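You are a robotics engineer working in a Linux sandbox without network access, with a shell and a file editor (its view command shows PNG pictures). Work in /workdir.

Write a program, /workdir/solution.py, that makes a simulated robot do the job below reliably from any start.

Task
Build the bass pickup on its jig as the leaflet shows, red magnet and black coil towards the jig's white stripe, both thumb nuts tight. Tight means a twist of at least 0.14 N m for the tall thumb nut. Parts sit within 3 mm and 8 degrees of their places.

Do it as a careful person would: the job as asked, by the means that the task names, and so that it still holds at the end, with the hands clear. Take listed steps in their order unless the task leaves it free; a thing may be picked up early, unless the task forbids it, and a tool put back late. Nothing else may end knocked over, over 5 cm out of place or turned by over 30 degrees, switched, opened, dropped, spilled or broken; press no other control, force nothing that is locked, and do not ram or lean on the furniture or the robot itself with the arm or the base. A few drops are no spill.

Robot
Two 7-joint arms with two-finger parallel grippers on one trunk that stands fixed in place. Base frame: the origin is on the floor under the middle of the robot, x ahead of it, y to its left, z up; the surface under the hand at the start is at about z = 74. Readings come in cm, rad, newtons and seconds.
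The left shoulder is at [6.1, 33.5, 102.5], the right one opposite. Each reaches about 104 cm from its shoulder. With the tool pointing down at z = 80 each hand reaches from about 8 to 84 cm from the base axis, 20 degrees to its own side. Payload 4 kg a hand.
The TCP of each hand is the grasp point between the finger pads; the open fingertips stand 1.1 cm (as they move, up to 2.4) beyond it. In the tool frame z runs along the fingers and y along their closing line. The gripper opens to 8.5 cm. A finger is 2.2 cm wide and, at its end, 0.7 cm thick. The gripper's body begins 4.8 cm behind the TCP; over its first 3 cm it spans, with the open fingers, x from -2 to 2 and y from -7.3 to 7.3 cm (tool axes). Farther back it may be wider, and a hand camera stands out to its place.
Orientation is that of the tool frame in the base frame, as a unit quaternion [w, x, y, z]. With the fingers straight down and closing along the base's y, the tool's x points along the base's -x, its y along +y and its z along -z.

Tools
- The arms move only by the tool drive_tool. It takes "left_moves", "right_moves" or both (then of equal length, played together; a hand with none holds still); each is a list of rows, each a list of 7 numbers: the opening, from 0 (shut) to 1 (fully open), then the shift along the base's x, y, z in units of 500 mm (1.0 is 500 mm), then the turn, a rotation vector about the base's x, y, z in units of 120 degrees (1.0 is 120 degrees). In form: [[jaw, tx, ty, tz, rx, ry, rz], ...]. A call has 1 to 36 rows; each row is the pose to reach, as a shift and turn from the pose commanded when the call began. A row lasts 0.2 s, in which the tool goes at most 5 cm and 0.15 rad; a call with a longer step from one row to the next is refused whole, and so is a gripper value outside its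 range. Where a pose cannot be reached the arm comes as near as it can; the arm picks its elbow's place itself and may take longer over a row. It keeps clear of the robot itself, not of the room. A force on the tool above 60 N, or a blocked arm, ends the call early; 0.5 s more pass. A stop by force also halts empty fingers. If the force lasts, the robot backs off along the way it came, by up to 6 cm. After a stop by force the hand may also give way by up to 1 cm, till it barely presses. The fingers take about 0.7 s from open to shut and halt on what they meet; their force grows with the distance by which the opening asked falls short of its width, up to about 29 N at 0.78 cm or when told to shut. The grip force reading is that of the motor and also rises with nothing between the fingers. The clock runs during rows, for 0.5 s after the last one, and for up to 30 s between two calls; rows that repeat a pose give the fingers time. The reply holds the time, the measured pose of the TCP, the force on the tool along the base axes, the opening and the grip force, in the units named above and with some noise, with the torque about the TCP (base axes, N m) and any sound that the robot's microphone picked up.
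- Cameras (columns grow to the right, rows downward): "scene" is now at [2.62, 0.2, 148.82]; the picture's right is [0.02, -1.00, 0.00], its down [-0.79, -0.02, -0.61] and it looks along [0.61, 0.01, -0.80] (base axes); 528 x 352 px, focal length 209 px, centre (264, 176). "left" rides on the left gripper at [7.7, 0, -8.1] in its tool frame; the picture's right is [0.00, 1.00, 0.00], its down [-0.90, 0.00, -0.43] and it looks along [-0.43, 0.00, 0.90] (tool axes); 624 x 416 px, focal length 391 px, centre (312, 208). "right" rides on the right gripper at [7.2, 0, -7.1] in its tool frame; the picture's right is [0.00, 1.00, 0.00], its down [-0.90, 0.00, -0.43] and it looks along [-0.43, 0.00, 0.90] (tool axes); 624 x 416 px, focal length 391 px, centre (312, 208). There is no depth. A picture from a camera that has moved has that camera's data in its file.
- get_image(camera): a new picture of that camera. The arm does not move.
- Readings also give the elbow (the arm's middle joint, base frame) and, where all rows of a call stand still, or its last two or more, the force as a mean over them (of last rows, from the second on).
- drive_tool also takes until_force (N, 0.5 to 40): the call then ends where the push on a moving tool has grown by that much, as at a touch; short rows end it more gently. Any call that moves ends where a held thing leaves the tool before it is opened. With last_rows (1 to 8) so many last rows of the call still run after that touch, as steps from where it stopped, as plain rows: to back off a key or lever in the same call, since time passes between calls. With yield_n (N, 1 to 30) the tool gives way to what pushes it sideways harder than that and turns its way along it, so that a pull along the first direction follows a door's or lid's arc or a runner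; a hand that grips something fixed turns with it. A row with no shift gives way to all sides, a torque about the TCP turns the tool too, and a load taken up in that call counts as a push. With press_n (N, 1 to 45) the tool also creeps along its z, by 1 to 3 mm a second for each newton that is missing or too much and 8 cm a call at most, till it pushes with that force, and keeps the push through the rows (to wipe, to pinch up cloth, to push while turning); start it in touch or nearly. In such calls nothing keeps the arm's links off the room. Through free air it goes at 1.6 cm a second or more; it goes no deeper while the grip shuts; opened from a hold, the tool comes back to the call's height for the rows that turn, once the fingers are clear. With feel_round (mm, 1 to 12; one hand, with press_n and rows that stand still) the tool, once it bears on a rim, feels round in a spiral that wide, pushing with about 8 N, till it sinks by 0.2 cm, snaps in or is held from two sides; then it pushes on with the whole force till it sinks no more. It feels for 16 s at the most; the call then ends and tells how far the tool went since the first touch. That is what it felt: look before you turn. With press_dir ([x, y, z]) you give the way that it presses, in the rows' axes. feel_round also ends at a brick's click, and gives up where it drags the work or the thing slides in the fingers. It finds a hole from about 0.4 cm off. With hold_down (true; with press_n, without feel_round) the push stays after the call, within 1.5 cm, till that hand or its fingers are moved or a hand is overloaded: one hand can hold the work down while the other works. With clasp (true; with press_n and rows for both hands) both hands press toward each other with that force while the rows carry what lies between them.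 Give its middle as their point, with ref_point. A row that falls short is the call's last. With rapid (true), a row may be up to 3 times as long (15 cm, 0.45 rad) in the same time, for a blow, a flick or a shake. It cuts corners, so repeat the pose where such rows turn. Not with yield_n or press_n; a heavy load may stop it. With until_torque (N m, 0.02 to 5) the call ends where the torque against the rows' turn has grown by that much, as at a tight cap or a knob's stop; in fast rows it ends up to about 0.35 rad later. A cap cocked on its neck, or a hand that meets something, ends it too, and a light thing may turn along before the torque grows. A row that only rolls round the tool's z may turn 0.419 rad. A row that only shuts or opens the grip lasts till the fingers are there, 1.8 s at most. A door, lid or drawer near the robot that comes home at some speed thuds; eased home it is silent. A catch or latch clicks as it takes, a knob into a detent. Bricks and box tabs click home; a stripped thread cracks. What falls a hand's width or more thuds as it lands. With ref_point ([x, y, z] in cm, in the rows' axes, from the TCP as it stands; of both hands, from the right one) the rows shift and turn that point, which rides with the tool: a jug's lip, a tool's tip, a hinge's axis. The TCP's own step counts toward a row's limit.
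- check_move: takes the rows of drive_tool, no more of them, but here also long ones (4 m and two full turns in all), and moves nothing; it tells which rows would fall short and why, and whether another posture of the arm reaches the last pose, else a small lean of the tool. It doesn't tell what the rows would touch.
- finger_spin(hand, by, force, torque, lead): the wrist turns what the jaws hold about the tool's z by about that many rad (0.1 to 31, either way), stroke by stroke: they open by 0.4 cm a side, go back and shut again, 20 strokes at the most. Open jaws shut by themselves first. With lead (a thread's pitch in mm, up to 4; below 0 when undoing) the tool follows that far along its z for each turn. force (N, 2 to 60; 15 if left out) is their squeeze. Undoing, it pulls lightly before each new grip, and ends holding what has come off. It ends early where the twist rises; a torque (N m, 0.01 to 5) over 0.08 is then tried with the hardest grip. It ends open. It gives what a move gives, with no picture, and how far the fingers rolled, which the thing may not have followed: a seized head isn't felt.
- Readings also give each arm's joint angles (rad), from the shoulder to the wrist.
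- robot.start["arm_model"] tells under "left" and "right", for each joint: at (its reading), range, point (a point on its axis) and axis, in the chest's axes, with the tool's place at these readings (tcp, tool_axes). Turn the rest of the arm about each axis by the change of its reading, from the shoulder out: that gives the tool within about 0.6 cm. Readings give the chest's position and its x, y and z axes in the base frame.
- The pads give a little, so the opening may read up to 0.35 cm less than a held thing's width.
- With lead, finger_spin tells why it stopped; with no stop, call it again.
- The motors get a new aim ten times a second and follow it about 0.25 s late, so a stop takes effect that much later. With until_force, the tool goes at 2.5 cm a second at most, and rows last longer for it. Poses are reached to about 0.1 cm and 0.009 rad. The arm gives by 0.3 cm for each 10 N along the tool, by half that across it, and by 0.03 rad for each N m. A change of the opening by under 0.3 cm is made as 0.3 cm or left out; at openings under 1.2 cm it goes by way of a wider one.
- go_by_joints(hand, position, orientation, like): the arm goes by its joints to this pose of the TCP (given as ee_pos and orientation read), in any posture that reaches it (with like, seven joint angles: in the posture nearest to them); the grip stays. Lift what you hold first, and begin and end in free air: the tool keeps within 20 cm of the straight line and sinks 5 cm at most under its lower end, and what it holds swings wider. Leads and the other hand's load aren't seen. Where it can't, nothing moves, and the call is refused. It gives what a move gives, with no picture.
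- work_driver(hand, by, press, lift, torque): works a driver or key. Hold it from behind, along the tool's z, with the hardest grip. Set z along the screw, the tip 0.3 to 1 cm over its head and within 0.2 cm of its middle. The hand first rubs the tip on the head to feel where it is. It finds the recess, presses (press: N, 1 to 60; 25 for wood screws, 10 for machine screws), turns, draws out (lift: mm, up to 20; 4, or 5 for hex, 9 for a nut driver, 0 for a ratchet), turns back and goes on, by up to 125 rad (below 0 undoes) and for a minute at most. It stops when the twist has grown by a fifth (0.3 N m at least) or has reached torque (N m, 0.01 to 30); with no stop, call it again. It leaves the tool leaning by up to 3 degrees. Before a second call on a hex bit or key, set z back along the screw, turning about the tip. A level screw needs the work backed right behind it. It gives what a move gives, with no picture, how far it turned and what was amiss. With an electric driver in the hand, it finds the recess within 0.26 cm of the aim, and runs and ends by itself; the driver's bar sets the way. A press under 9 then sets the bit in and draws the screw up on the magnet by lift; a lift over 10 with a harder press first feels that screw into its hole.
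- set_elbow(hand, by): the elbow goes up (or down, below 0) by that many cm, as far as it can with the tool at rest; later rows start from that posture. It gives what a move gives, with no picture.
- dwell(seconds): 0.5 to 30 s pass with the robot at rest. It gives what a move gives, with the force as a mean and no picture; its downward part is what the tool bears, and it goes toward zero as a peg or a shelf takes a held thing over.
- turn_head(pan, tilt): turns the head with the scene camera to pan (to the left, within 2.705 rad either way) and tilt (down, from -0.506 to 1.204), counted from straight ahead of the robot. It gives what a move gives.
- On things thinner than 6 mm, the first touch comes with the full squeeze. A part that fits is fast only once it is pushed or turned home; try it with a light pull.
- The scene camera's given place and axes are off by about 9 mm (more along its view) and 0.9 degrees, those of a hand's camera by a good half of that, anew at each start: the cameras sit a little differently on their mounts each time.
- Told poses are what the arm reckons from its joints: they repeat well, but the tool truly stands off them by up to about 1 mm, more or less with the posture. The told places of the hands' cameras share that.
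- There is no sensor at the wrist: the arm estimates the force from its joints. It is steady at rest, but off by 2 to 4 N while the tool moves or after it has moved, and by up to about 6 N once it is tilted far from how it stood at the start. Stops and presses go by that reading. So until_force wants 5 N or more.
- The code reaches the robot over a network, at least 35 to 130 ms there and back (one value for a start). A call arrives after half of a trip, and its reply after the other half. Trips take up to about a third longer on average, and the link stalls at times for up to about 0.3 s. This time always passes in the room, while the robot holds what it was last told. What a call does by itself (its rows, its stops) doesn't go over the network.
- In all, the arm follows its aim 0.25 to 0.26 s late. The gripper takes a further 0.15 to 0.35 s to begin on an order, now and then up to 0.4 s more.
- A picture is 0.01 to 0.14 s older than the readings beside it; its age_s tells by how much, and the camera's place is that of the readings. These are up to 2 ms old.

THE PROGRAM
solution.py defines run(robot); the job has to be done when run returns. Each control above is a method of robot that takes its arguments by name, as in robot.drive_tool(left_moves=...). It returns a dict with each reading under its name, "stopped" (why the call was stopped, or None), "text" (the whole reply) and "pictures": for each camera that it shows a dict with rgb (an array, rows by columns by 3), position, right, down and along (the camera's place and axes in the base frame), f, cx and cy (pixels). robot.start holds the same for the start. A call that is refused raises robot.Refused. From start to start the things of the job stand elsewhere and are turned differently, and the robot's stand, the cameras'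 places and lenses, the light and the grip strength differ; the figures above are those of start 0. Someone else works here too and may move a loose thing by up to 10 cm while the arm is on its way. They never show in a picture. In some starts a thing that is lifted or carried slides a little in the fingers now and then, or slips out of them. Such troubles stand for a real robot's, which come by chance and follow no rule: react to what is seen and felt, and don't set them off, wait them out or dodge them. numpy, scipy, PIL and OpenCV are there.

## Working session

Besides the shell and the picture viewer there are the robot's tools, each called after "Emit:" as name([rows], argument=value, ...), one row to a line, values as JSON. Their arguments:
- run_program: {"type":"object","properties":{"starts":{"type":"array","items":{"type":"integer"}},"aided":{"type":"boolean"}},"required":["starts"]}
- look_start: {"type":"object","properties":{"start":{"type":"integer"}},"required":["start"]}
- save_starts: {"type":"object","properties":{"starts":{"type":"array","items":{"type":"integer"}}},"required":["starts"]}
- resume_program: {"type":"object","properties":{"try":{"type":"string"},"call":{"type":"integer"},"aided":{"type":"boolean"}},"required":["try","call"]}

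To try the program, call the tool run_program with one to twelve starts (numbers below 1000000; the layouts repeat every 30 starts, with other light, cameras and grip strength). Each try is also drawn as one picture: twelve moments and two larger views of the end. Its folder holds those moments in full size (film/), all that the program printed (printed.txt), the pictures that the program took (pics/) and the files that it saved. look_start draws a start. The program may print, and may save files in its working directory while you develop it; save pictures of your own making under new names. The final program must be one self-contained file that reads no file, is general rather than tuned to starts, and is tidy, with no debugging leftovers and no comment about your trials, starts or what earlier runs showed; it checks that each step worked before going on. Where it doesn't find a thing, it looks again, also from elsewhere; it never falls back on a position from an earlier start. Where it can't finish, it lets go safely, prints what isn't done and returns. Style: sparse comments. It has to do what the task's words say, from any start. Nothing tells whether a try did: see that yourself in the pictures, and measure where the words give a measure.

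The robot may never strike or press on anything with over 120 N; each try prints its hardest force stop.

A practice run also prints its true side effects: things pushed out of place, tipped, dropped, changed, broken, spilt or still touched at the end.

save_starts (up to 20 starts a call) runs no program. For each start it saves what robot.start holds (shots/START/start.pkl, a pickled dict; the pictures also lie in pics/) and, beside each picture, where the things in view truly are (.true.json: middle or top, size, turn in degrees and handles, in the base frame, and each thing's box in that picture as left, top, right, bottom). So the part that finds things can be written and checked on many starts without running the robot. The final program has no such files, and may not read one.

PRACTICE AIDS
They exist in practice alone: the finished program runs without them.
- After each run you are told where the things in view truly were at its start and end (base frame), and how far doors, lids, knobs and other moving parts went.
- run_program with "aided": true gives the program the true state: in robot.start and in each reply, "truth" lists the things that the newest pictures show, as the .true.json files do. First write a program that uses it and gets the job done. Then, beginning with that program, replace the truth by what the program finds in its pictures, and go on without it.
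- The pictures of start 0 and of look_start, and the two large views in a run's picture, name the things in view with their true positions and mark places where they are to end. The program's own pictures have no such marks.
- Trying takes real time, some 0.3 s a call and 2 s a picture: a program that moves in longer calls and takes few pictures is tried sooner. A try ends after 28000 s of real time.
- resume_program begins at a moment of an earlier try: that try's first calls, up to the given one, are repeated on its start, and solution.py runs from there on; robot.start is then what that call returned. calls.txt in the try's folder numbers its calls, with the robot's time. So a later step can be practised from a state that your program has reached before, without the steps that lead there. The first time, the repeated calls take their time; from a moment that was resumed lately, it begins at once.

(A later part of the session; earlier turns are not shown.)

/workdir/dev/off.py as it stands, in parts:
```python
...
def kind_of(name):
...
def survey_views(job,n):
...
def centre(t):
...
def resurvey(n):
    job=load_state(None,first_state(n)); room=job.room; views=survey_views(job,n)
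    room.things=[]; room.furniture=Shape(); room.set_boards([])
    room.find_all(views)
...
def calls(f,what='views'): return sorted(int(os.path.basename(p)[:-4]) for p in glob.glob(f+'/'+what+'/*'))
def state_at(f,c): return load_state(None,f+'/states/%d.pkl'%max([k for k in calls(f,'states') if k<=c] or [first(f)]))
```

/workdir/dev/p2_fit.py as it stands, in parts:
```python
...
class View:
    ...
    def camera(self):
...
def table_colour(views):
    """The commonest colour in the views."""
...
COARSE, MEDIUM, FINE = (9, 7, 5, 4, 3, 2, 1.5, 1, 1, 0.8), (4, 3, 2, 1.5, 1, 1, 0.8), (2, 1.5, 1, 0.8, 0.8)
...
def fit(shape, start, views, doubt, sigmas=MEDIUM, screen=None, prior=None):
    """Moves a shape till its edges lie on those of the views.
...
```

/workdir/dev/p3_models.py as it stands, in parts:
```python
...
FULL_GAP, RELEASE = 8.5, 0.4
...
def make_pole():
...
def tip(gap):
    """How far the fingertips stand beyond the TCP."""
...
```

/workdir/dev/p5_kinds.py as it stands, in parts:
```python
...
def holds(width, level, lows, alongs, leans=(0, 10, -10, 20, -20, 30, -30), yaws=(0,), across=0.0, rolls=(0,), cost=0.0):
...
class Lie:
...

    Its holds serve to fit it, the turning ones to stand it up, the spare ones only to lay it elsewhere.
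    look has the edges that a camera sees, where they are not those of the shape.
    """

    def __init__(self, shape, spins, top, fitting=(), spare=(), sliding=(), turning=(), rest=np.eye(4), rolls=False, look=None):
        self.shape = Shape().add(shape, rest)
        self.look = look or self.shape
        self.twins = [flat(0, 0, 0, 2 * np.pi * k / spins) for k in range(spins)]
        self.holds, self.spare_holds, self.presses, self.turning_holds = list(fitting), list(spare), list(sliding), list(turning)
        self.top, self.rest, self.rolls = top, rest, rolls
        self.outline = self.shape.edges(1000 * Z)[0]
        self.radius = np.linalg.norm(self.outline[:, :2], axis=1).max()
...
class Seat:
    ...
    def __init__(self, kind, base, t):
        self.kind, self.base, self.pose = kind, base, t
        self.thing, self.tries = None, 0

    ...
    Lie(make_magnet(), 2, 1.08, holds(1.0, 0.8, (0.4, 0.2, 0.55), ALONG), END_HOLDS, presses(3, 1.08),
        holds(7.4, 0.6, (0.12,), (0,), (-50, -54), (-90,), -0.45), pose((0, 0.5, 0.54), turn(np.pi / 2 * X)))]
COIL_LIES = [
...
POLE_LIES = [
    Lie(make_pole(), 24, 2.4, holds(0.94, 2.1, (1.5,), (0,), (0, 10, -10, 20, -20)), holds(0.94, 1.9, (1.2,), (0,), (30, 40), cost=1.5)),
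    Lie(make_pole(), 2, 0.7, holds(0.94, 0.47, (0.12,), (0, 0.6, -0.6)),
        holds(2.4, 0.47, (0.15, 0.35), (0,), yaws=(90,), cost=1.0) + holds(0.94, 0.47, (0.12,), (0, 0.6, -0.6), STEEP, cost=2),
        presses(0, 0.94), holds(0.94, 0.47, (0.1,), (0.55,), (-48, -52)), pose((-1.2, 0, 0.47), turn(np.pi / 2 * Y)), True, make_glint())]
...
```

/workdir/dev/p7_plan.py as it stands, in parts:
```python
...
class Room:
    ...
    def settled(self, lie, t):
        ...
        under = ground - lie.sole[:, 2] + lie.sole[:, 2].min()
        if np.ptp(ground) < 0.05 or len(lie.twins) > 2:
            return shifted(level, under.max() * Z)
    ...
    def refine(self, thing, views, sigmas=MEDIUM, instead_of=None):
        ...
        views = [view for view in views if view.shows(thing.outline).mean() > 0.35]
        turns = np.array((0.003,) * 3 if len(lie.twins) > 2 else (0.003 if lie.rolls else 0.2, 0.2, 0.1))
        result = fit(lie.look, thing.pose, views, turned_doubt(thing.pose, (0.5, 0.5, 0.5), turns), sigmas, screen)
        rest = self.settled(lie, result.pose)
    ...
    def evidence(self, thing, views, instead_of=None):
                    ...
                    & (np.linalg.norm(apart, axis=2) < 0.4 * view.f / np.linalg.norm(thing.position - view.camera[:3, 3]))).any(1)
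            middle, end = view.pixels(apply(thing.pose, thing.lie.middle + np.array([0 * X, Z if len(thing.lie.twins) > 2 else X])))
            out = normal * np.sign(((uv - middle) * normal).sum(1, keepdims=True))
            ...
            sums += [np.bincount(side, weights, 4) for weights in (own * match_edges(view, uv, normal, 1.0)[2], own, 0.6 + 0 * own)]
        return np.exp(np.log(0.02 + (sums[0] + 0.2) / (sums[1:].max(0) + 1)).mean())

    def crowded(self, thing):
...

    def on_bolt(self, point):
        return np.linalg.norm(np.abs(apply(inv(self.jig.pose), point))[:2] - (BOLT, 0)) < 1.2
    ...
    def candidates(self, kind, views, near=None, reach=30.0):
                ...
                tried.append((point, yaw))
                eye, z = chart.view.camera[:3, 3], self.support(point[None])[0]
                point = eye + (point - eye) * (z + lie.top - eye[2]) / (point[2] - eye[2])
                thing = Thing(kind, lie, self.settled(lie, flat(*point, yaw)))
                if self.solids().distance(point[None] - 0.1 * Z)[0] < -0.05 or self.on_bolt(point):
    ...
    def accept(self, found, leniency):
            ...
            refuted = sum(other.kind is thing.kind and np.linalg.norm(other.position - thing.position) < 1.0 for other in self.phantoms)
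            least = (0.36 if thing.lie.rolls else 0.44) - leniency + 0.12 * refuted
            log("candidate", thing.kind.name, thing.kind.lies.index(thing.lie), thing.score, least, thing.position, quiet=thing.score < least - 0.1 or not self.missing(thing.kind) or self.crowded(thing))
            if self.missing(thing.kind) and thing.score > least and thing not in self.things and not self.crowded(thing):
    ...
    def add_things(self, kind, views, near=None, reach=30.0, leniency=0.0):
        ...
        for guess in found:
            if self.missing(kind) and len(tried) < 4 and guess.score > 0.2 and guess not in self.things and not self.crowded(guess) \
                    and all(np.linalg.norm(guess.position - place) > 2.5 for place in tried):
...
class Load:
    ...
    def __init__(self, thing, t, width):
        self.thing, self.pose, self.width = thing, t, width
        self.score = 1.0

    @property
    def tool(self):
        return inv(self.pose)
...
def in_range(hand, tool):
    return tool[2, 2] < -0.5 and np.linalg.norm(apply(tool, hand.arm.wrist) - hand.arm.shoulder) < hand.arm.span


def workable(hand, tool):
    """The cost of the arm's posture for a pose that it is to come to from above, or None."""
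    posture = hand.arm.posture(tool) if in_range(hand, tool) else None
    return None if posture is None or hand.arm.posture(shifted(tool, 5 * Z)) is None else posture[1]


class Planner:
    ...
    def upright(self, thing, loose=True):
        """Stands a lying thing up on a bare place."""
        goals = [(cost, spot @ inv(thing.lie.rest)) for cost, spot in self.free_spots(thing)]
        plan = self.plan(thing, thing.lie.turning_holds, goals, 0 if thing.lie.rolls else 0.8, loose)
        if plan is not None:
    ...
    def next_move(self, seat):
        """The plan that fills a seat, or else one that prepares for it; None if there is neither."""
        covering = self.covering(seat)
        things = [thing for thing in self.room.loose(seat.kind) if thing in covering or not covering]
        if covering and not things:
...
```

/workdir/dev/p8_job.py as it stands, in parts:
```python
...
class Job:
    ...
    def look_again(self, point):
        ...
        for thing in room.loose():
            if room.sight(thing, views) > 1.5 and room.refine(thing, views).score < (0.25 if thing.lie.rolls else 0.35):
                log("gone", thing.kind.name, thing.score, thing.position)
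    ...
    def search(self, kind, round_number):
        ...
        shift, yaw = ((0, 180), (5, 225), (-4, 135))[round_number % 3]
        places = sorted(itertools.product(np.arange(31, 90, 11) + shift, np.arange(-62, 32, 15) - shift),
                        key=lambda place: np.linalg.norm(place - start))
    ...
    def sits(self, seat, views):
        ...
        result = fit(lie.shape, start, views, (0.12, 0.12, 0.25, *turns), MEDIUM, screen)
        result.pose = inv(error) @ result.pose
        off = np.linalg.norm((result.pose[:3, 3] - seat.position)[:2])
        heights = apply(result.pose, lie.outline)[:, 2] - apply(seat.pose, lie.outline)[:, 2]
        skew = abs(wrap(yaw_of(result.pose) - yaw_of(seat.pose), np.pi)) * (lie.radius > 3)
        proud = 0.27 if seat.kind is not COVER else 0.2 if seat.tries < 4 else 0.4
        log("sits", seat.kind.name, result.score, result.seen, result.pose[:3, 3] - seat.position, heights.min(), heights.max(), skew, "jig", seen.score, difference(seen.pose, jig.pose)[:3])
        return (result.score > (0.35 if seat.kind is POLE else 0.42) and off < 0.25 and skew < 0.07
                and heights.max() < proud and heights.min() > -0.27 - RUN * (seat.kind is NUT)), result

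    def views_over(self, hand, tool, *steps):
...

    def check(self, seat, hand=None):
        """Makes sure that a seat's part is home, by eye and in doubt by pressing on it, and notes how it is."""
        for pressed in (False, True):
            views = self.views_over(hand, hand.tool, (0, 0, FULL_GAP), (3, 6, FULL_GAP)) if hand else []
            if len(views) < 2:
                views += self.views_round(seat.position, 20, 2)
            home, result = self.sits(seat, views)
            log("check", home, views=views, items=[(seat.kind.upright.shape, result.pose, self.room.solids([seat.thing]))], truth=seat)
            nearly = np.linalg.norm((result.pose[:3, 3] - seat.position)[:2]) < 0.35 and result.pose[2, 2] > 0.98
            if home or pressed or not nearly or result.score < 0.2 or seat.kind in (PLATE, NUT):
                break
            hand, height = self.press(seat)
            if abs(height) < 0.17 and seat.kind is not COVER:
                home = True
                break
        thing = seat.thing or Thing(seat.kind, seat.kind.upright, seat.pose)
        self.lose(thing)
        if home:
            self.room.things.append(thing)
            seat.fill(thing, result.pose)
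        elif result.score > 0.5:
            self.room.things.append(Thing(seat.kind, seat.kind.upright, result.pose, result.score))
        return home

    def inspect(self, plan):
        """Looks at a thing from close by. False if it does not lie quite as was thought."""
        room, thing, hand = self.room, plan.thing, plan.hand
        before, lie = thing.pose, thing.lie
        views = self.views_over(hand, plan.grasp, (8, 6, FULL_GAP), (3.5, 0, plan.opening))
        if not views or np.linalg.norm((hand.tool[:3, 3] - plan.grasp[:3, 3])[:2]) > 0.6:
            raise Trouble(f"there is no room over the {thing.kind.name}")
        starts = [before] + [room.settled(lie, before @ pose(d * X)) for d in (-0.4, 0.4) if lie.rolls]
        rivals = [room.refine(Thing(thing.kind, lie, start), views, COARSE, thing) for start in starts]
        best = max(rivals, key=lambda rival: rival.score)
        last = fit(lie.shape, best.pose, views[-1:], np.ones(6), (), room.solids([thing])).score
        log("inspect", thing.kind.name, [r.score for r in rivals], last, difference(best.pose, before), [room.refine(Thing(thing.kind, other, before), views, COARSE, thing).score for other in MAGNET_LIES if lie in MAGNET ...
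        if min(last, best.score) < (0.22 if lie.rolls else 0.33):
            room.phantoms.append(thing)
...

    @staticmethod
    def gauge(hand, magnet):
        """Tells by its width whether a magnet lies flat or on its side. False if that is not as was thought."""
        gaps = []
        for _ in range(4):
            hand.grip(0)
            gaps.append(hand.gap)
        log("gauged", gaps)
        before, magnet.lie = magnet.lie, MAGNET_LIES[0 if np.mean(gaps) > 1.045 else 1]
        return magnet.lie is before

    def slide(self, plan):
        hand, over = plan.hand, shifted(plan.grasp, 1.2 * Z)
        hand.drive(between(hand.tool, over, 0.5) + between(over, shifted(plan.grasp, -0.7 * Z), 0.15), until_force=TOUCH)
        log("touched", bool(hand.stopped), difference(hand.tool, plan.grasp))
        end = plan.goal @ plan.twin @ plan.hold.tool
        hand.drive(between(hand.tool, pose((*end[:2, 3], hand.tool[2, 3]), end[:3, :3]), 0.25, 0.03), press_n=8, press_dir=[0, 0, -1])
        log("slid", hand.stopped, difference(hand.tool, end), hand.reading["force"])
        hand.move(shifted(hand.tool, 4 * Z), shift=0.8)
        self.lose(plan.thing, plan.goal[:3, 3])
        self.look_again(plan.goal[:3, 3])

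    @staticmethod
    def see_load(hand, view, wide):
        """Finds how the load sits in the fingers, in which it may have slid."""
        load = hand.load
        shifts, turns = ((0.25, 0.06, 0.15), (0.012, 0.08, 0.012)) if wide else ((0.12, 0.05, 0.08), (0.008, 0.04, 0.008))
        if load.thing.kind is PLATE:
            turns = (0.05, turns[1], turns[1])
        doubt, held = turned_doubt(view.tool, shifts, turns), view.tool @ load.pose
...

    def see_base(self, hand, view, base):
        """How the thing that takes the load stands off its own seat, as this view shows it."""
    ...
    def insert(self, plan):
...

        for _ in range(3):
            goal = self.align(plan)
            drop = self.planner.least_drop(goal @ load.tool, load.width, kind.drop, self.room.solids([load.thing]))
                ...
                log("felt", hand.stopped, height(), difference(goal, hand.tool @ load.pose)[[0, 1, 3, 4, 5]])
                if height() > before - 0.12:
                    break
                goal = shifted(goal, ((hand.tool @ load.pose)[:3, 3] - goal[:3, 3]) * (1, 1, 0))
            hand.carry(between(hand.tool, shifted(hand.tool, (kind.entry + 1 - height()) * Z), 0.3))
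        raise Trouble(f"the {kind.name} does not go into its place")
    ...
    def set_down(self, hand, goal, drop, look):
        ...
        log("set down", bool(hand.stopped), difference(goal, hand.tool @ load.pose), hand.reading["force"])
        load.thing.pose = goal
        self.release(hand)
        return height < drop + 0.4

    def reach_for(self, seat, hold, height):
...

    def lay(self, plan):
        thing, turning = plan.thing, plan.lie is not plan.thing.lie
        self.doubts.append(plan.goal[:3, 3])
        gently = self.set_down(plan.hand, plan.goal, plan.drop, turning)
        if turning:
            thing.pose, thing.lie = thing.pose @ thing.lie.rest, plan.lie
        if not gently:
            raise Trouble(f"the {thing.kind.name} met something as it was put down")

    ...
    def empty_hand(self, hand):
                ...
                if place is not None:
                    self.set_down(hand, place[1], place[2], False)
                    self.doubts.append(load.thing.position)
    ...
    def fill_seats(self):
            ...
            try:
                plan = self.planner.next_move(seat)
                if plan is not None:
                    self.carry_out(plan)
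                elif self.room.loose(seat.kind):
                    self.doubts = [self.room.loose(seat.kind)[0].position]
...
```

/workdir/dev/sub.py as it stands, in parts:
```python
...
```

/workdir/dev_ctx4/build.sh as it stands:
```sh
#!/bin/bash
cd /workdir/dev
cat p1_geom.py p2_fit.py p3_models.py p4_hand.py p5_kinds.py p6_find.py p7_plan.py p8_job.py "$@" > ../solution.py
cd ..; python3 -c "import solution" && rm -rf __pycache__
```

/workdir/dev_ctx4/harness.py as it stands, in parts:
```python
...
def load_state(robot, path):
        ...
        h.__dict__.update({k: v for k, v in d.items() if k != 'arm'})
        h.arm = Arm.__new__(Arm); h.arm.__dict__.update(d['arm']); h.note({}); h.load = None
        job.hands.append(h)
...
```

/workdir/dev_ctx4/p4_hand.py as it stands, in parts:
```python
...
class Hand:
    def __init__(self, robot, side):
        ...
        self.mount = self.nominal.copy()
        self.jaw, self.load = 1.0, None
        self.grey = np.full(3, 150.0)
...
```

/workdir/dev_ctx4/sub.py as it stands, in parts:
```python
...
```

```bash
cd /workdir; kill -- -$(cat /tmp/bash_jobs.1000/300d4bb11742/pid) 2>/dev/null
cat > /tmp/e1.py <<'E'
import sys; sys.path.insert(0,'/workdir/dev')
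from sub import *
# tipping
sub('p5_kinds.py','''    look has the edges that a camera sees, where they are not those of the shape.
    """

    def __init__(self, shape, spins, top, fitting=(), spare=(), sliding=(), turning=(), rest=np.eye(4), rolls=False, look=None):
''','''    look has the edges that a camera sees, where they are not those of the shape.
    tipped is the lean, about x, with which a turned part is let go to fall upright.
    """

    def __init__(self, shape, spins, top, fitting=(), spare=(), sliding=(), turning=(), rest=np.eye(4), rolls=False, look=None, tipped=0.0):
''')
sub('p5_kinds.py','''        self.top, self.rest, self.rolls = top, rest, rolls
''','''        self.top, self.rest, self.rolls, self.round = top, rest, rolls, spins > 2
        tilt = pose(rotation=turn(tipped * X))
        self.tipped = shifted(tilt, -apply(tilt, shape.points)[:, 2].min() * Z) if tipped else tilt
''')
sub('p5_kinds.py','''holds(7.4, 0.6, (0.12,), (0,), (-50, -54), (-90,), -0.45), pose((0, 0.5, 0.54), turn(np.pi / 2 * X)))]''',
'''holds(7.4, 0.6, (0.14,), (0,), (10, 14), (90,), -0.5), pose((0, 0.5, 0.54), turn(np.pi / 2 * X)), tipped=0.47)]''')
sub('p7_plan.py','''        goals = [(cost, spot @ inv(thing.lie.rest)) for cost, spot in self.free_spots(thing)]
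        plan = self.plan(thing, thing.lie.turning_holds, goals, 0 if thing.lie.rolls else 0.8, loose)''','''        goals = [(cost, spot @ thing.lie.tipped @ inv(thing.lie.rest)) for cost, spot in self.free_spots(thing)]
        plan = self.plan(thing, thing.lie.turning_holds, goals, 0 if thing.lie.rolls else 0.2, loose)''')
sub('p7_plan.py','if np.ptp(ground) < 0.05 or len(lie.twins) > 2:','if np.ptp(ground) < 0.05 or lie.round:')
sub('p7_plan.py','''        turns = np.array((0.003,) * 3 if len(lie.twins) > 2 else (0.003 if lie.rolls else 0.2, 0.2, 0.1))
''','''        leaning = 0.003 if thing.pose[2, 2] > 0.99 else 0.15
        turns = np.array((leaning, leaning, 0.003) if lie.round else (0.003 if lie.rolls else 0.2, 0.2, 0.1))
''')
sub('p7_plan.py','Z if len(thing.lie.twins) > 2 else X','Z if thing.lie.round else X')
# thresholds
sub('p7_plan.py','''            least = (0.36 if thing.lie.rolls else 0.44) - leniency + 0.12 * refuted
''','''            least = 0.42 - leniency + 0.08 * refuted + 0.08 * (thing.lie.rolls and self.on_jig(thing.position))
''')
sub('p7_plan.py','''    def on_bolt(self, point):''','''    def on_jig(self, point):
        return (np.abs(apply(inv(self.jig.pose), point))[:2] < (8.5, 4)).all()

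    def on_bolt(self, point):''')
sub('p7_plan.py','guess.score > 0.2 and','guess.score > 0.15 and')
sub('p7_plan.py','''                eye, z = chart.view.camera[:3, 3], self.support(point[None])[0]
                point = eye + (point - eye) * (z + lie.top - eye[2]) / (point[2] - eye[2])
''','''                eye, heights = chart.view.camera[:3, 3], self.table + np.arange(5, -0.1, -0.1)
                ray = eye + (point - eye) * (heights[:, None] + lie.top - eye[2]) / (point[2] - eye[2])
                point = ray[np.argmax(self.support(ray) > heights - 0.05)]
''')
# failures and crossing
sub('p7_plan.py','''    return tool[2, 2] < -0.5 and np.linalg.norm(apply(tool, hand.arm.wrist) - hand.arm.shoulder) < hand.arm.span
''','''    return (tool[2, 2] < -0.5 and hand.sign * tool[1, 3] > -27
            and np.linalg.norm(apply(tool, hand.arm.wrist) - hand.arm.shoulder) < hand.arm.span)
''')
sub('p7_plan.py','''    """The cost of the arm's posture for a pose that it is to come to from above, or None."""
    posture = hand.arm.posture(tool) if in_range(hand, tool) else None
    return None if posture is None or hand.arm.posture(shifted(tool, 5 * Z)) is None else posture[1]
''','''    """The cost of a pose that the hand is to come to from above, by posture and past failures, or None."""
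    posture = hand.arm.posture(tool) if in_range(hand, tool) else None
    if posture is None or hand.arm.posture(shifted(tool, 5 * Z)) is None:
        return None
    steps = [difference(tool, failed) for failed in hand.failures if np.linalg.norm(tool[:3, 3] - failed[:3, 3]) < 3]
    return posture[1] + sum(0.2 + 0.6 * (np.linalg.norm(step[3:]) < 0.3) for step in steps)
''')
sub('p4_hand.py','self.jaw, self.load = 1.0, None','self.jaw, self.load, self.failures = 1.0, None, []')
sub('harness.py','h.note({}); h.load = None','h.note({}); h.load = None; h.failures = []')
sub('p7_plan.py','''        self.score = 1.0

    @property
    def tool''','''        self.taken, self.score = t, 1.0

    @property
    def tool''')
# job
sub('p8_job.py','room.refine(thing, views).score < (0.25 if thing.lie.rolls else 0.35):','room.refine(thing, views).score < 0.25:')
sub('p8_job.py','''        last = fit(lie.shape, best.pose, views[-1:], np.ones(6), (), room.solids([thing])).score
''','''        last = room.evidence(best, views[-1:], thing)
''')
sub('p8_job.py','if min(last, best.score) < (0.22 if lie.rolls else 0.33):','if best.score < 0.22 or last < 0.15:')
sub('p8_job.py','items=[(lie.shape, best.pose)], truth=thing)','items=[(lie.look, best.pose)], truth=thing)')
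between('p8_job.py','''    @staticmethod
    def see_load(''','''    def see_base(''','''    @staticmethod
    def see_load(hand, view, wide):
        """Finds how the load sits in the fingers, in which it may have slid."""
        load, shape = hand.load, hand.load.thing.lie.shape
        held, pads = view.tool @ load.pose, view.tool @ pose((tip(load.width) - 0.5) * Z)
        ray = unit(held[:3, 3] - view.camera[:3, 3])
        end_on = load.thing.lie.round and abs(ray @ held[:3, 2]) > 0.75
        if end_on:
            # A round part seen end-on does not show its depth, so one that has slid has to be taken anew.
            held, shifts, turns = view.tool @ load.taken, (0.07, 0.05, 0.07), (0.01, 0.015, 0.01)
            slides = [shifted(held, d * np.cross(ray, view.tool[:3, 1])) for d in (-0.8, -0.5, -0.25, 0.25, 0.5, 0.8)]
        else:
            shifts, turns = ((0.25, 0.06, 0.15), (0.012, 0.08, 0.012)) if wide else ((0.12, 0.05, 0.08), (0.008, 0.04, 0.008))
            turns = (0.05, turns[1], turns[1]) if load.thing.kind is PLATE else turns
            steps = [pose(d * axis) for d in (-0.7, 0.7) for axis in (X, Z)] + [pose(rotation=turn(a * Y)) for a in (-0.4, -0.2, 0.2, 0.4)]
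            slides = [pads @ step @ inv(pads) @ held for step in steps]
        doubt, sigmas = turned_doubt(view.tool, shifts, turns), MEDIUM if end_on else COARSE
        best = fit(shape, held, [view], doubt, sigmas if wide else MEDIUM)
        for start in slides if wide or end_on or best.score < load.score - 0.1 else ():
            other = fit(shape, start, [view], doubt, sigmas)
            if other.score > best.score + 0.06 and other.seen > 0.7 * best.seen:
                best = other
        log("load", best.score, best.seen, difference(inv(view.tool) @ best.pose, inv(view.tool) @ held), end_on)
        load.pose, load.score = inv(view.tool) @ best.pose, best.score
        if best.score < 0.3 or end_on and np.linalg.norm(best.pose[:3, 3] - held[:3, 3]) > 0.22:
            log("askew", views=[view], items=[(shape, best.pose)])
            raise Trouble(f"the {load.thing.kind.name} sits askew in the fingers")

''')
sub('p8_job.py','''        for _ in range(3):
            goal = self.align(plan)''','''        for _ in range(1 if kind.upright.round else 3):
            goal = self.align(plan)''')
sub('p8_job.py','''                if height() > before - 0.12:
                    break
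''','''                if height() > before - 0.12:
                    break
                self.see_load(hand, hand.look(), False)
''')
sub('p8_job.py','''        thing, turning = plan.thing, plan.lie is not plan.thing.lie
        self.doubts.append(plan.goal[:3, 3])
        gently = self.set_down(plan.hand, plan.goal, plan.drop, turning)
        if turning:
            thing.pose, thing.lie = thing.pose @ thing.lie.rest, plan.lie
        if not gently:
''','''        thing, load, goal, turning = plan.thing, plan.hand.load, plan.goal, plan.lie is not plan.thing.lie
        if turning:
            load.pose = load.taken = load.pose @ thing.lie.rest
            goal, thing.pose, thing.lie = goal @ thing.lie.rest, thing.pose @ thing.lie.rest, plan.lie
        self.doubts.append(goal[:3, 3])
        if not self.set_down(plan.hand, goal, plan.drop, turning):
''')
sub('p8_job.py','''        load.thing.pose = goal
        self.release(hand)
        return height < drop + 0.4
''','''        load.thing.pose = self.room.settled(load.thing.lie, goal)
        self.release(hand)
        return height < drop + 0.4
''')
sub('p8_job.py','self.set_down(hand, place[1], place[2], False)','self.set_down(hand, place[1], place[2] or -0.6, False)')
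sub('p8_job.py','''                plan = self.planner.next_move(seat)
                if plan is not None:
                    self.carry_out(plan)
''','''                plan = self.planner.next_move(seat)
                if plan is not None:
                    self.attempt(plan)
''')
sub('p8_job.py','''    def lay(self, plan):''','''    def attempt(self, plan):
        """Carries a plan out. If it fails, its poses count against them in later plans."""
        grasp = plan.grasp
        try:
            self.carry_out(plan)
        except Trouble:
            plan.hand.failures += [grasp] + [plan.goal @ plan.hold.tool] * plan.hand.holding()
            raise

    def lay(self, plan):''')
E
python3 /tmp/e1.py; dev/build.sh harness.py
cat > /tmp/d.py <<'E'
import sys; sys.path.insert(0,'/workdir/dev')
from off import *
import re, solution
pr=solution._print
L=[]; solution.log=lambda *w,**k: L.append(w)
T={};E=[];I={}
for f in [sys.argv[1]]+sys.argv[2:]:
  f='/workdir/runs/'+f
  for l in open(f+'/log.txt'):
    m=re.match(r'c(\d+) PLAN (.*?) \[([-\d. ]+)\]',l)
    if m: c0=int(m[1]); pos=np.array(m[3].split(),float); kind=[k for k in PARTS if k.name==m[2]][0]
    cs=re.findall(r'=c(\d+)>',l)
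    if ' inspect ' in l and cs:
        job=state_at(f,c0); vs=[load_view(job,f+'/views/%s.pkl'%c) for c in cs]
        th=min(job.room.loose(kind),key=lambda t:np.linalg.norm(t.position-pos))
        b=job.room.refine(Thing(kind,th.lie,th.pose),vs,COARSE,th); real=any(kind_of(t['name']) is kind and np.linalg.norm(centre(b)-t['centre'])<.5 for t in vs[-1].truth)
        I.setdefault((kind.name[-4:],th.lie.rolls,real),[]).append((b.score,job.room.evidence(b,vs[-1:],th)))
    if ' check ' in l and kind is POLE and cs:
        job=state_at(f,c0); vs=[load_view(job,f+'/views/%s.pkl'%c) for c in cs]
        for k,seat in enumerate([s for s in job.seats if s.kind is POLE and s.thing is None][:3]):
            ok,r=job.sits(seat,vs); ev=job.room.evidence(Thing(POLE,POLE.upright,r.pose),vs)
            T.setdefault(k>0,[]).append((r.score,ev,r.seen))
            if k==0 and r.score<.5: pr(f[-6:],l[:60],r.score,ev)
for k,v in I.items(): v=np.array(v); pr(k,len(v),np.sort(v,0)[:4].T if k[2] else np.sort(v,0)[::-1][:4].T)
for k,v in T.items(): v=np.array(v); pr('empty' if k else 'filled',len(v),np.sort(v,0)[:6].T if not k else np.sort(v,0)[::-1][:6].T)
E
(OMP_NUM_THREADS=1 timeout 550 python3 /tmp/d.py 025_start0 025_start1 025_start8 > /tmp/o1 2>&1 & OMP_NUM_THREADS=1 timeout 550 python3 /tmp/d.py 021_start2 021_start3 021_start5 021_start7 > /tmp/o2 2>&1; wait); cat /tmp/o1 /tmp/o2
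```

```text
start0 c240 check True  T[[[67.60 -6.90 77.60] -107.00 0]] <o055=c2 0.4978654884647316 0.44790859560762325
start0 c264 check True  T[[[67.60 -8.80 77.60] -120.00 0]] <o063=c2 0.4960008002834476 0.5273159181816196
start0 c359 check False  T[[[65.60 -8.20 78.50] -106.00 46]] <o094= 0.30200746414564356 0.09905868530137024
start1 c333 check True  T[[[57.80 -8.10 77.60] -172.00 0]] <o071=c3 0.3879972123207666 0.3956658008332696
start1 c351 check True  T[[[57.80 -10.00 77.60] 55.00 0]] <o077=c34 0.3829098769364554 0.37441323494694234
start1 c369 check True  T[[[57.80 -11.80 77.60] 180.00 0]] <o083=c3 0.3899677883819333 0.33387822880748036
start1 c387 check True  T[[[57.70 -13.70 77.60] 112.00 0]] <o089=c3 0.4021248132086363 0.37002566569055073
start8 c178 check True  T[[[62.60 -8.10 77.60] -26.00 0]] <o037=c17 0.48377137550269717 0.35896324092709225
start8 c207 check True  T[[[62.70 -10.00 77.60] 156.00 0]] <o048=c2 0.46850143401472827 0.39477245200188216
start8 c225 check True  T[[[62.60 -11.90 77.60] -148.00 0]] <o054=c 0.48973211451961735 0.43254918528964226
start8 c243 check True  T[[[62.70 -13.80 77.60] 69.00 0]] <o060=c24 0.4689517910277993 0.40052066415790133
('late', False, True) 3 [[0.67 0.84 0.84]
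 [0.66 0.8  0.85]]
('gnet', False, True) 14 [[0.57 0.58 0.61 0.61]
 [0.52 0.55 0.6  0.6 ]]
('coil', False, True) 7 [[0.77 0.8  0.8  0.82]
 [0.74 0.74 0.77 0.8 ]]
('iece', False, True) 27 [[0.43 0.46 0.48 0.52]
 [0.35 0.36 0.37 0.4 ]]
('over', False, True) 5 [[0.67 0.69 0.7  0.71]
 [0.68 0.72 0.73 0.74]]
('gnet', False, False) 4 [[0.69 0.12 0.12 0.08]
 [0.64 0.13 0.11 0.08]]
(' nut', True, True) 2 [[0.6  0.6 ]
 [0.57 0.6 ]]
(' nut', False, True) 2 [[0.71 0.71]
 [0.66 0.67]]
('iece', True, True) 1 [[0.49]
 [0.54]]
('iece', True, False) 11 [[0.11 0.09 0.09 0.08]
 [0.22 0.22 0.16 0.14]]
('iece', False, False) 1 [[0.07]
 [0.1 ]]
filled 23 [[0.3  0.38 0.39 0.39 0.4  0.47]
 [0.1  0.33 0.36 0.37 0.37 0.39]
 [1.3  1.31 1.31 1.31 1.31 1.31]]
empty 39 [[0.65 0.5  0.49 0.48 0.48 0.48]
 [0.25 0.23 0.22 0.21 0.14 0.13]
 [1.5  1.45 1.44 1.44 1.44 1.44]]
start2 c214 check True  T[[[67.80 -7.10 77.60] -134.00 0]] <o050=c2 0.4863935099885842 0.5334732515894115
start3 c198 check False  T[[[62.70 -8.20 77.60] 40.00 0]] <o045=c19 0.4558795985140524 0.48291247258237735
start3 c219 check True  T[[[62.80 -10.00 77.60] -17.00 0]] <o051=c2 0.47360081115856 0.46297193978116163
start3 c237 check False  T[[[62.80 -11.90 77.60] -96.00 0]] <o057=c 0.4910041300405994 0.44777262866103346
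start3 c260 check True  T[[[62.60 -13.80 77.60] -108.00 0]] <o063=c 0.4894983095603946 0.37577528948405897
('late', False, True) 4 [[0.48 0.58 0.62 0.8 ]
 [0.58 0.6  0.63 0.8 ]]
('gnet', False, True) 19 [[0.49 0.5  0.55 0.56]
 [0.35 0.4  0.49 0.49]]
('coil', False, True) 4 [[0.71 0.82 0.82 0.86]
 [0.64 0.75 0.84 0.87]]
('iece', False, True) 16 [[0.54 0.57 0.58 0.59]
 [0.52 0.52 0.55 0.56]]
('over', False, True) 2 [[0.67 0.74]
 [0.71 0.74]]
('gnet', False, False) 3 [[0.42 0.09 0.04]
 [0.1  0.06 0.05]]
(' nut', True, True) 3 [[0.49 0.56 0.62]
 [0.47 0.57 0.61]]
(' nut', False, True) 2 [[0.57 0.66]
 [0.5  0.61]]
filled 16 [[0.46 0.47 0.49 0.49 0.49 0.52]
 [0.25 0.35 0.36 0.38 0.4  0.43]
 [1.28 1.29 1.3  1.31 1.31 1.31]]
empty 26 [[0.66 0.61 0.55 0.55 0.54 0.5 ]
 [0.14 0.14 0.11 0.08 0.08 0.08]
 [1.45 1.44 1.44 1.44 1.44 1.44]]
```

```bash
cd /workdir; cat > /tmp/e1.py <<'E'
import sys; sys.path.insert(0,'/workdir/dev')
from sub import *
sub('p8_job.py','''        result.pose = inv(error) @ result.pose
        off =''','''        shown = result.score > 0.42
        if seat.kind is POLE:
            shown = result.score > 0.3 and room.evidence(Thing(POLE, lie, result.pose), views, seat.thing) > 0.22
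        result.pose = inv(error) @ result.pose
        off =''')
sub('p8_job.py','''        return (result.score > (0.35 if seat.kind is POLE else 0.42) and off < 0.25 and skew < 0.07
                and heights.max() < proud and heights.min() > -0.27 - RUN * (seat.kind is NUT)), result
''','''        return shown and off < 0.25 and skew < 0.07 and heights.max() < proud and heights.min() > -0.27 - RUN * (seat.kind is NUT), result
''')
sub('p8_job.py','0.2 if seat.tries < 4 else 0.4','0.2 if seat.misses < 4 else 0.35')
sub('p5_kinds.py','self.thing, self.tries = None, 0','self.thing, self.tries, self.misses = None, 0, 0')
between('p8_job.py','''    def check(self''','''    def inspect(''','''    def check(self, seat, hand=None):
        """Makes sure that a seat's part is home, by eye and in doubt by pressing on it, and notes how it is."""
        room, kind = self.room, seat.kind
        for pressed in (False, True):
            views = self.views_over(hand, hand.tool, (0, 0, FULL_GAP), (3, 6, FULL_GAP)) if hand else []
            if len(views) < 2:
                views += self.views_round(seat.position, 20, 2)
            home, result = self.sits(seat, views)
            log("check", home, views=views, items=[(seat.kind.upright.shape, result.pose, self.room.solids([seat.thing]))], truth=seat)
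            offset = result.pose[:3, 3] - seat.position
            nearly = np.linalg.norm(offset[:2]) < 0.35 and result.pose[2, 2] > 0.98 and result.score > 0.2
            if home or pressed or not nearly or kind in (PLATE, NUT) or kind is POLE and (offset[2] < 0.2 or result.score < 0.4):
                break
            hand, height = self.press(seat)
            if abs(height) < 0.17 and kind not in (COVER, POLE):
                home = True
                break
        thing = seat.thing or Thing(kind, kind.upright, seat.pose)
        self.lose(thing)
        if home:
            room.things.append(thing)
            seat.fill(thing, result.pose)
            return True
        seat.misses += 1
        starts = [result.pose]
        for lean, yaw in itertools.product((0.3, 0.6, 0.9), np.arange(8) * np.pi / 4) if kind.upright.round else ():
            starts.append(shifted(seat.pose, (kind.entry - 0.1) * Z) @ flat(0, 0, 0, yaw) @ pose(rotation=turn(lean * Y)))
        best = max((room.refine(Thing(kind, kind.upright, start), views) for start in starts), key=lambda rival: rival.score)
        log("not home", best.score, best.pose[:3, 3] - seat.position, best.pose[:3, 2])
        if best.score > 0.36:
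            room.things.append(best)
        return False

''')
sub('p7_plan.py','''        covering = self.covering(seat)
        things =''','''        stuck = [thing for thing in self.room.loose(seat.kind) if seat.misses % 3 == 2 and self.room.on_jig(thing.position)]
        if plan := self.clear(stuck, seat.position):
            return plan
        covering = self.covering(seat)
        things =''')
sub('p8_job.py','''        self.doubts.append(goal[:3, 3])
        if not self.set_down(plan.hand, goal, plan.drop, turning):
            raise Trouble(f"the {thing.kind.name} met something as it was put down")
''','''        source = thing.position
        self.doubts.append(goal[:3, 3])
        if not self.set_down(plan.hand, goal, plan.drop, turning):
            raise Trouble(f"the {thing.kind.name} met something as it was put down")
        if self.room.on_jig(source) and self.seats[0].thing is not None:
            self.look_again(self.room.jig.position)
''')
sub('p8_job.py','np.arange(-62, 32, 15) - shift','np.arange(-60, 36, 15) - shift')
E
python3 /tmp/e1.py; dev/build.sh harness.py
cat > /tmp/d.py <<'E'
import sys; sys.path.insert(0,'/workdir/dev')
from sim import *
import re, solution
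pr=solution._print
solution.log=lambda *w,**k: pr(*w) if w[0] in ('not home','check','sits') else None
f='/workdir/runs/025_start0'
job=state_at(f,330); vs=[load_view(job,f+'/views/%s.pkl'%c) for c in (357,359)]
seat=[s for s in job.seats if s.thing is None][0]; th=job.room.loose(POLE)[0]; seat.fill(th,seat.pose)
job.views_round=lambda *a: vs
pr(job.check(seat)); pr([t for t in vs[0].truth if t['tilt']>20 and 'pole' in t['name']])
p=job.planner.next_move(seat); pr(p and (p.seat,p.cost,p.hand.side,np.degrees(p.hold.lean),p.level,p.grasp))
if p is None: why(job,job.room.loose(POLE)[0])
c=max(calls(f,'states')); job=state_at(f,c); seat=[s for s in job.seats if s.thing is None][0]
p=job.planner.next_move(seat); pr(c,p and (p.thing.position,p.seat,p.cost,p.hand.side,np.degrees(p.hold.lean),p.level))
for t in job.room.loose(NUT): why(job,t)
for n in (1,16): simulate(state(n),n)
E
OMP_NUM_THREADS=1 timeout 550 python3 /tmp/d.py
```

```text
sits pole piece 0.30200746414564356 1.6538461538461537 [ 0.09 -0.05 -0.34] -0.3361742681499891 -0.33429912568627174 0.0 jig 0.6755804695782244 [ 0.02  0.03 -0.08]
check False
not home 0.5737605272906381 [ 0.17 -0.2   1.31] [-0.    0.71  0.71]
False
[{'name': 'pole piece', 'centre': [65.6, -8.2, 78.5], 'size': [1.0, 1.0, 2.4], 'yaw': -106.0, 'tilt': 46, 'foot_top_z': [77.2, 79.7]}]
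None
c320 == pole piece [65.58 -9.08 77.61] yaw 90 tilt 45 lie 0
c320 42 reachable
c320    -0.10 pole piece14 left 40 0.94 [-0.85  0.    3.77]
c320    -0.10 pole piece14 right 40 0.94 [-0.85  0.    3.77]
c320    -0.12 pole piece14 left 30 0.94 [-0.66  0.    3.85]
803 (array([ 87.55, -27.48,  73.94]), None, np.float64(4.233338370107503), 'right', np.float64(20.0), None)
c803 == thumb nut [ 87.55 -27.48  73.94] yaw -52 tilt 0 lie 1
c803 12 reachable
c803    0.26 below right 20 4.58 [-0.32  0.04  2.97]
c803    0.26 below right 30 4.58 [-0.33 -0.22  2.99]
c803    0.23 furn right -30 4.58 [-0.33 -0.22  2.99]
c803 == thumb nut [ 49.45 -39.03  73.99] yaw 159 tilt 0 lie 1
c803 116 reachable
c803    0.73 below right 10 1.96 [1.25 0.   3.16]
c803    0.73 below right -10 1.96 [1.25 0.   3.16]
c803    0.73 below right 10 1.96 [1.85 0.   3.16]
c55 1 T14 red  ASIDE l c2.5 l0 w1.0; red  TURN r c0.9 l10 w7.4
c55 16 T30 pole ASIDE r c2.0 l0 w0.9 t6; red  ASIDE l c4.3 l30 w1.0; red  TURN r c1.1 l10 w7.4; crea  r c2.3 l0 w2.1 t13; pole TURN r c0.6 l-48 w0.9
```

```bash
cd /workdir; cat > /tmp/e1.py <<'E'
import sys; sys.path.insert(0,'/workdir/dev')
from sub import *
sub('p5_kinds.py','''    Lie(make_pole(), 24, 2.4, holds(0.94, 2.1, (1.5,), (0,), (0, 10, -10, 20, -20)), holds(0.94, 1.9, (1.2,), (0,), (30, 40), cost=1.5)),
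''','''    Lie(make_pole(), 24, 2.4, holds(0.94, 2.1, (1.5,), (0,), (0, 10, -10, 20, -20)),
        holds(0.94, 1.9, (1.2,), (0,), (30, 40), cost=1.5) + holds(0.94, 2.25, (1.9,), (0,), (0, 20, -20, 40, -40), cost=2.5)),
''')
sub('off.py','''    room.things=[]; room.furniture''','''    for h in job.hands: h.grey=table_colour([v for v in views if v.hand is h])
    room.things=[]; room.furniture''')
E
python3 /tmp/e1.py; dev/build.sh harness.py; cat /tmp/h.py; sed -i 's/^for n in (1,16): simulate.*//' /tmp/d.py; OMP_NUM_THREADS=1 timeout 250 python3 /tmp/d.py | sed -n 6,9p &  OMP_NUM_THREADS=1 timeout 400 python3 /tmp/h.py 9 21 20 16; wait
```

```text
import sys; sys.path.insert(0,'/workdir/dev')
from off import *
os.makedirs('/workdir/dev/st',exist_ok=True)
for n in map(int,sys.argv[1:]):
    t0=time.time(); job,views=resurvey(n); save_as(job,'/workdir/dev/st/%d.pkl'%n)
    print(n,'t%.0f'%(time.time()-t0),len(job.room.furniture.solids),'; '.join(compare(job,n)))
(None, np.float64(5.385944939604729), 'right', np.float64(-40.0), None, array([[ 0.2 ,  0.97,  0.17, 65.36],
       [ 0.98, -0.18, -0.1 , -6.46],
       [-0.07,  0.19, -0.98, 81.3 ],
       [ 0.  ,  0.  ,  0.  ,  1.  ]]))
c55 9 t55 5 MISS pole piece [62.2, -17.8, 74.8] t69
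c55 21 t55 5 
c56 20 t33 5 
c55 16 t46 5 off red magnet [58.1, 29.6, 74.5] e0.06 t0/90 s0.57
```

```bash
cd /workdir; cat > /tmp/e1.py <<'E'
import sys; sys.path.insert(0,'/workdir/dev')
from sub import *
sub('p7_plan.py','''        return np.exp(np.log(0.02 + (sums[0] + 0.2) / (sums[1:].max(0) + 1)).mean())
''','''        counts = sums[1:].max(0) + 1
        return np.exp(np.log(0.02 + (sums[0] + 0.18 * (counts - sums[1])) / counts).mean())
''')
E
python3 /tmp/e1.py; dev/build.sh harness.py; cat > /tmp/d.py <<'E'
import sys; sys.path.insert(0,'/workdir/dev')
from sim import *
import solution
pr=solution._print
job=load_state(None,'/workdir/dev/st/9.pkl'); views=survey_views(job,9); room=job.room
for th in room.candidates(POLE,views)[:4]+room.candidates(POLE,views,np.array([62.2,-17.8,74.8]),4)[:4]: pr(th.position,th.score,th.lie.rolls,th.pose[:3,0],colour_share(th,views))
st=flat(62.2,-17.8,74.3,np.radians(-90))
for yaw in (-100,-90,-80):
  for p in (-.35,.35):
    th=room.refine(Thing(POLE,POLE_LIES[1],flat(62.2,-17.8,74.3,np.radians(yaw))@pose(rotation=turn(p*Y))),views); pr('x',th.position,th.score,th.pose[:3,0],room.crowded(th),room.on_bolt(th.position))
pr(room.jig.position,[ (t.position,np.degrees(yaw_of(t.pose))) for t in room.trays])
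E
OMP_NUM_THREADS=1 timeout 250 python3 /tmp/d.py &  OMP_NUM_THREADS=1 timeout 400 python3 /tmp/a.py /tmp/c2.pkl 025_start8 025_start0; wait; python3 /tmp/b.py | grep pole
```

```text
[ 62.27 -17.83  73.97] 0.41552351503005697 True [0.01 1.   0.  ] 0.7760683760683761
[60.25  3.49 74.27] 0.12848721460872584 True [0.28 0.96 0.05] 0.4858685174474648
[65.36  6.69 73.98] 0.11106696076988057 True [ 1.   -0.01 -0.  ] 0.4923076923076922
[61.81  1.08 76.45] 0.08844908742689155 True [ 0.07  0.84 -0.53] 0.611009361009361
[ 62.27 -17.84  73.97] 0.4044338701998828 True [0.01 1.   0.  ] 0.7760683760683761
[ 63.7  -18.67  74.02] 0.12689546329182666 True [-1.    0.01  0.  ] 0.4724893162393162
[ 62.42 -18.61  73.96] 0.12389827058807207 False [0.99 0.13 0.  ] 0.4666666666666666
[ 62.51 -18.59  73.95] 0.12255355984709955 False [ 0.99  0.13 -0.  ] 0.48571428571428577
x [ 62.19 -18.    74.42] 0.6135532556768574 [-0.07 -0.94  0.34] False False
x [ 62.28 -17.84  73.97] 0.40766845142268776 [-0.01 -1.   -0.  ] False False
x [ 62.23 -18.    74.4 ] 0.5708854746222171 [-0.06 -0.94  0.34] False False
x [ 62.28 -17.84  73.97] 0.3998651559626389 [ 0. -1. -0.] False False
x [ 62.28 -17.83  73.97] 0.4100244610655684 [ 0.01 -1.   -0.  ] False False
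x [ 62.28 -17.84  73.97] 0.3978251503807074 [ 0.01 -1.   -0.  ] False False
[61.54 -5.97 75.16] [(array([63.13, 16.47, 73.94]), np.float64(-89.95171055977431)), (array([ 63.62, -27.47,  73.96]), np.float64(-89.9522209821513))]
pole piece 0 176 T [0.53 0.54 0.54 0.55 0.56 0.56] F 430 [('tart8c265', 0.22), ('tart8c254', 0.22), ('tart8c441', 0.21), ('tart8c254', 0.21)] near [0.22 0.14 0.14 0.14]
pole piece 1 8 T [0.27 0.37 0.62 0.65 0.65 0.71] F 280 [('tart8c430', 0.32), ('tart8c370', 0.3), ('tart8c430', 0.28), ('tart8c346', 0.25)] near [0.22 0.22 0.17 0.17]
```

```bash
cd /workdir; cat > /tmp/e1.py <<'E'
import sys; sys.path.insert(0,'/workdir/dev')
from sub import *
sub('p8_job.py','''        starts = [before] + [room.settled(lie, before @ pose(d * X)) for d in (-0.4, 0.4) if lie.rolls]
''','''        starts = [before]
        for way in (-1, 1) if lie.rolls else ():
            starts += [room.settled(lie, before @ pose(0.4 * way * X)), room.settled(lie, before) @ pose(0.4 * Z, turn(0.35 * way * Y))]
''')
E
python3 /tmp/e1.py; dev/build.sh harness.py; cp solution.py /tmp/sol_a.py
```

```text
(no output)
```

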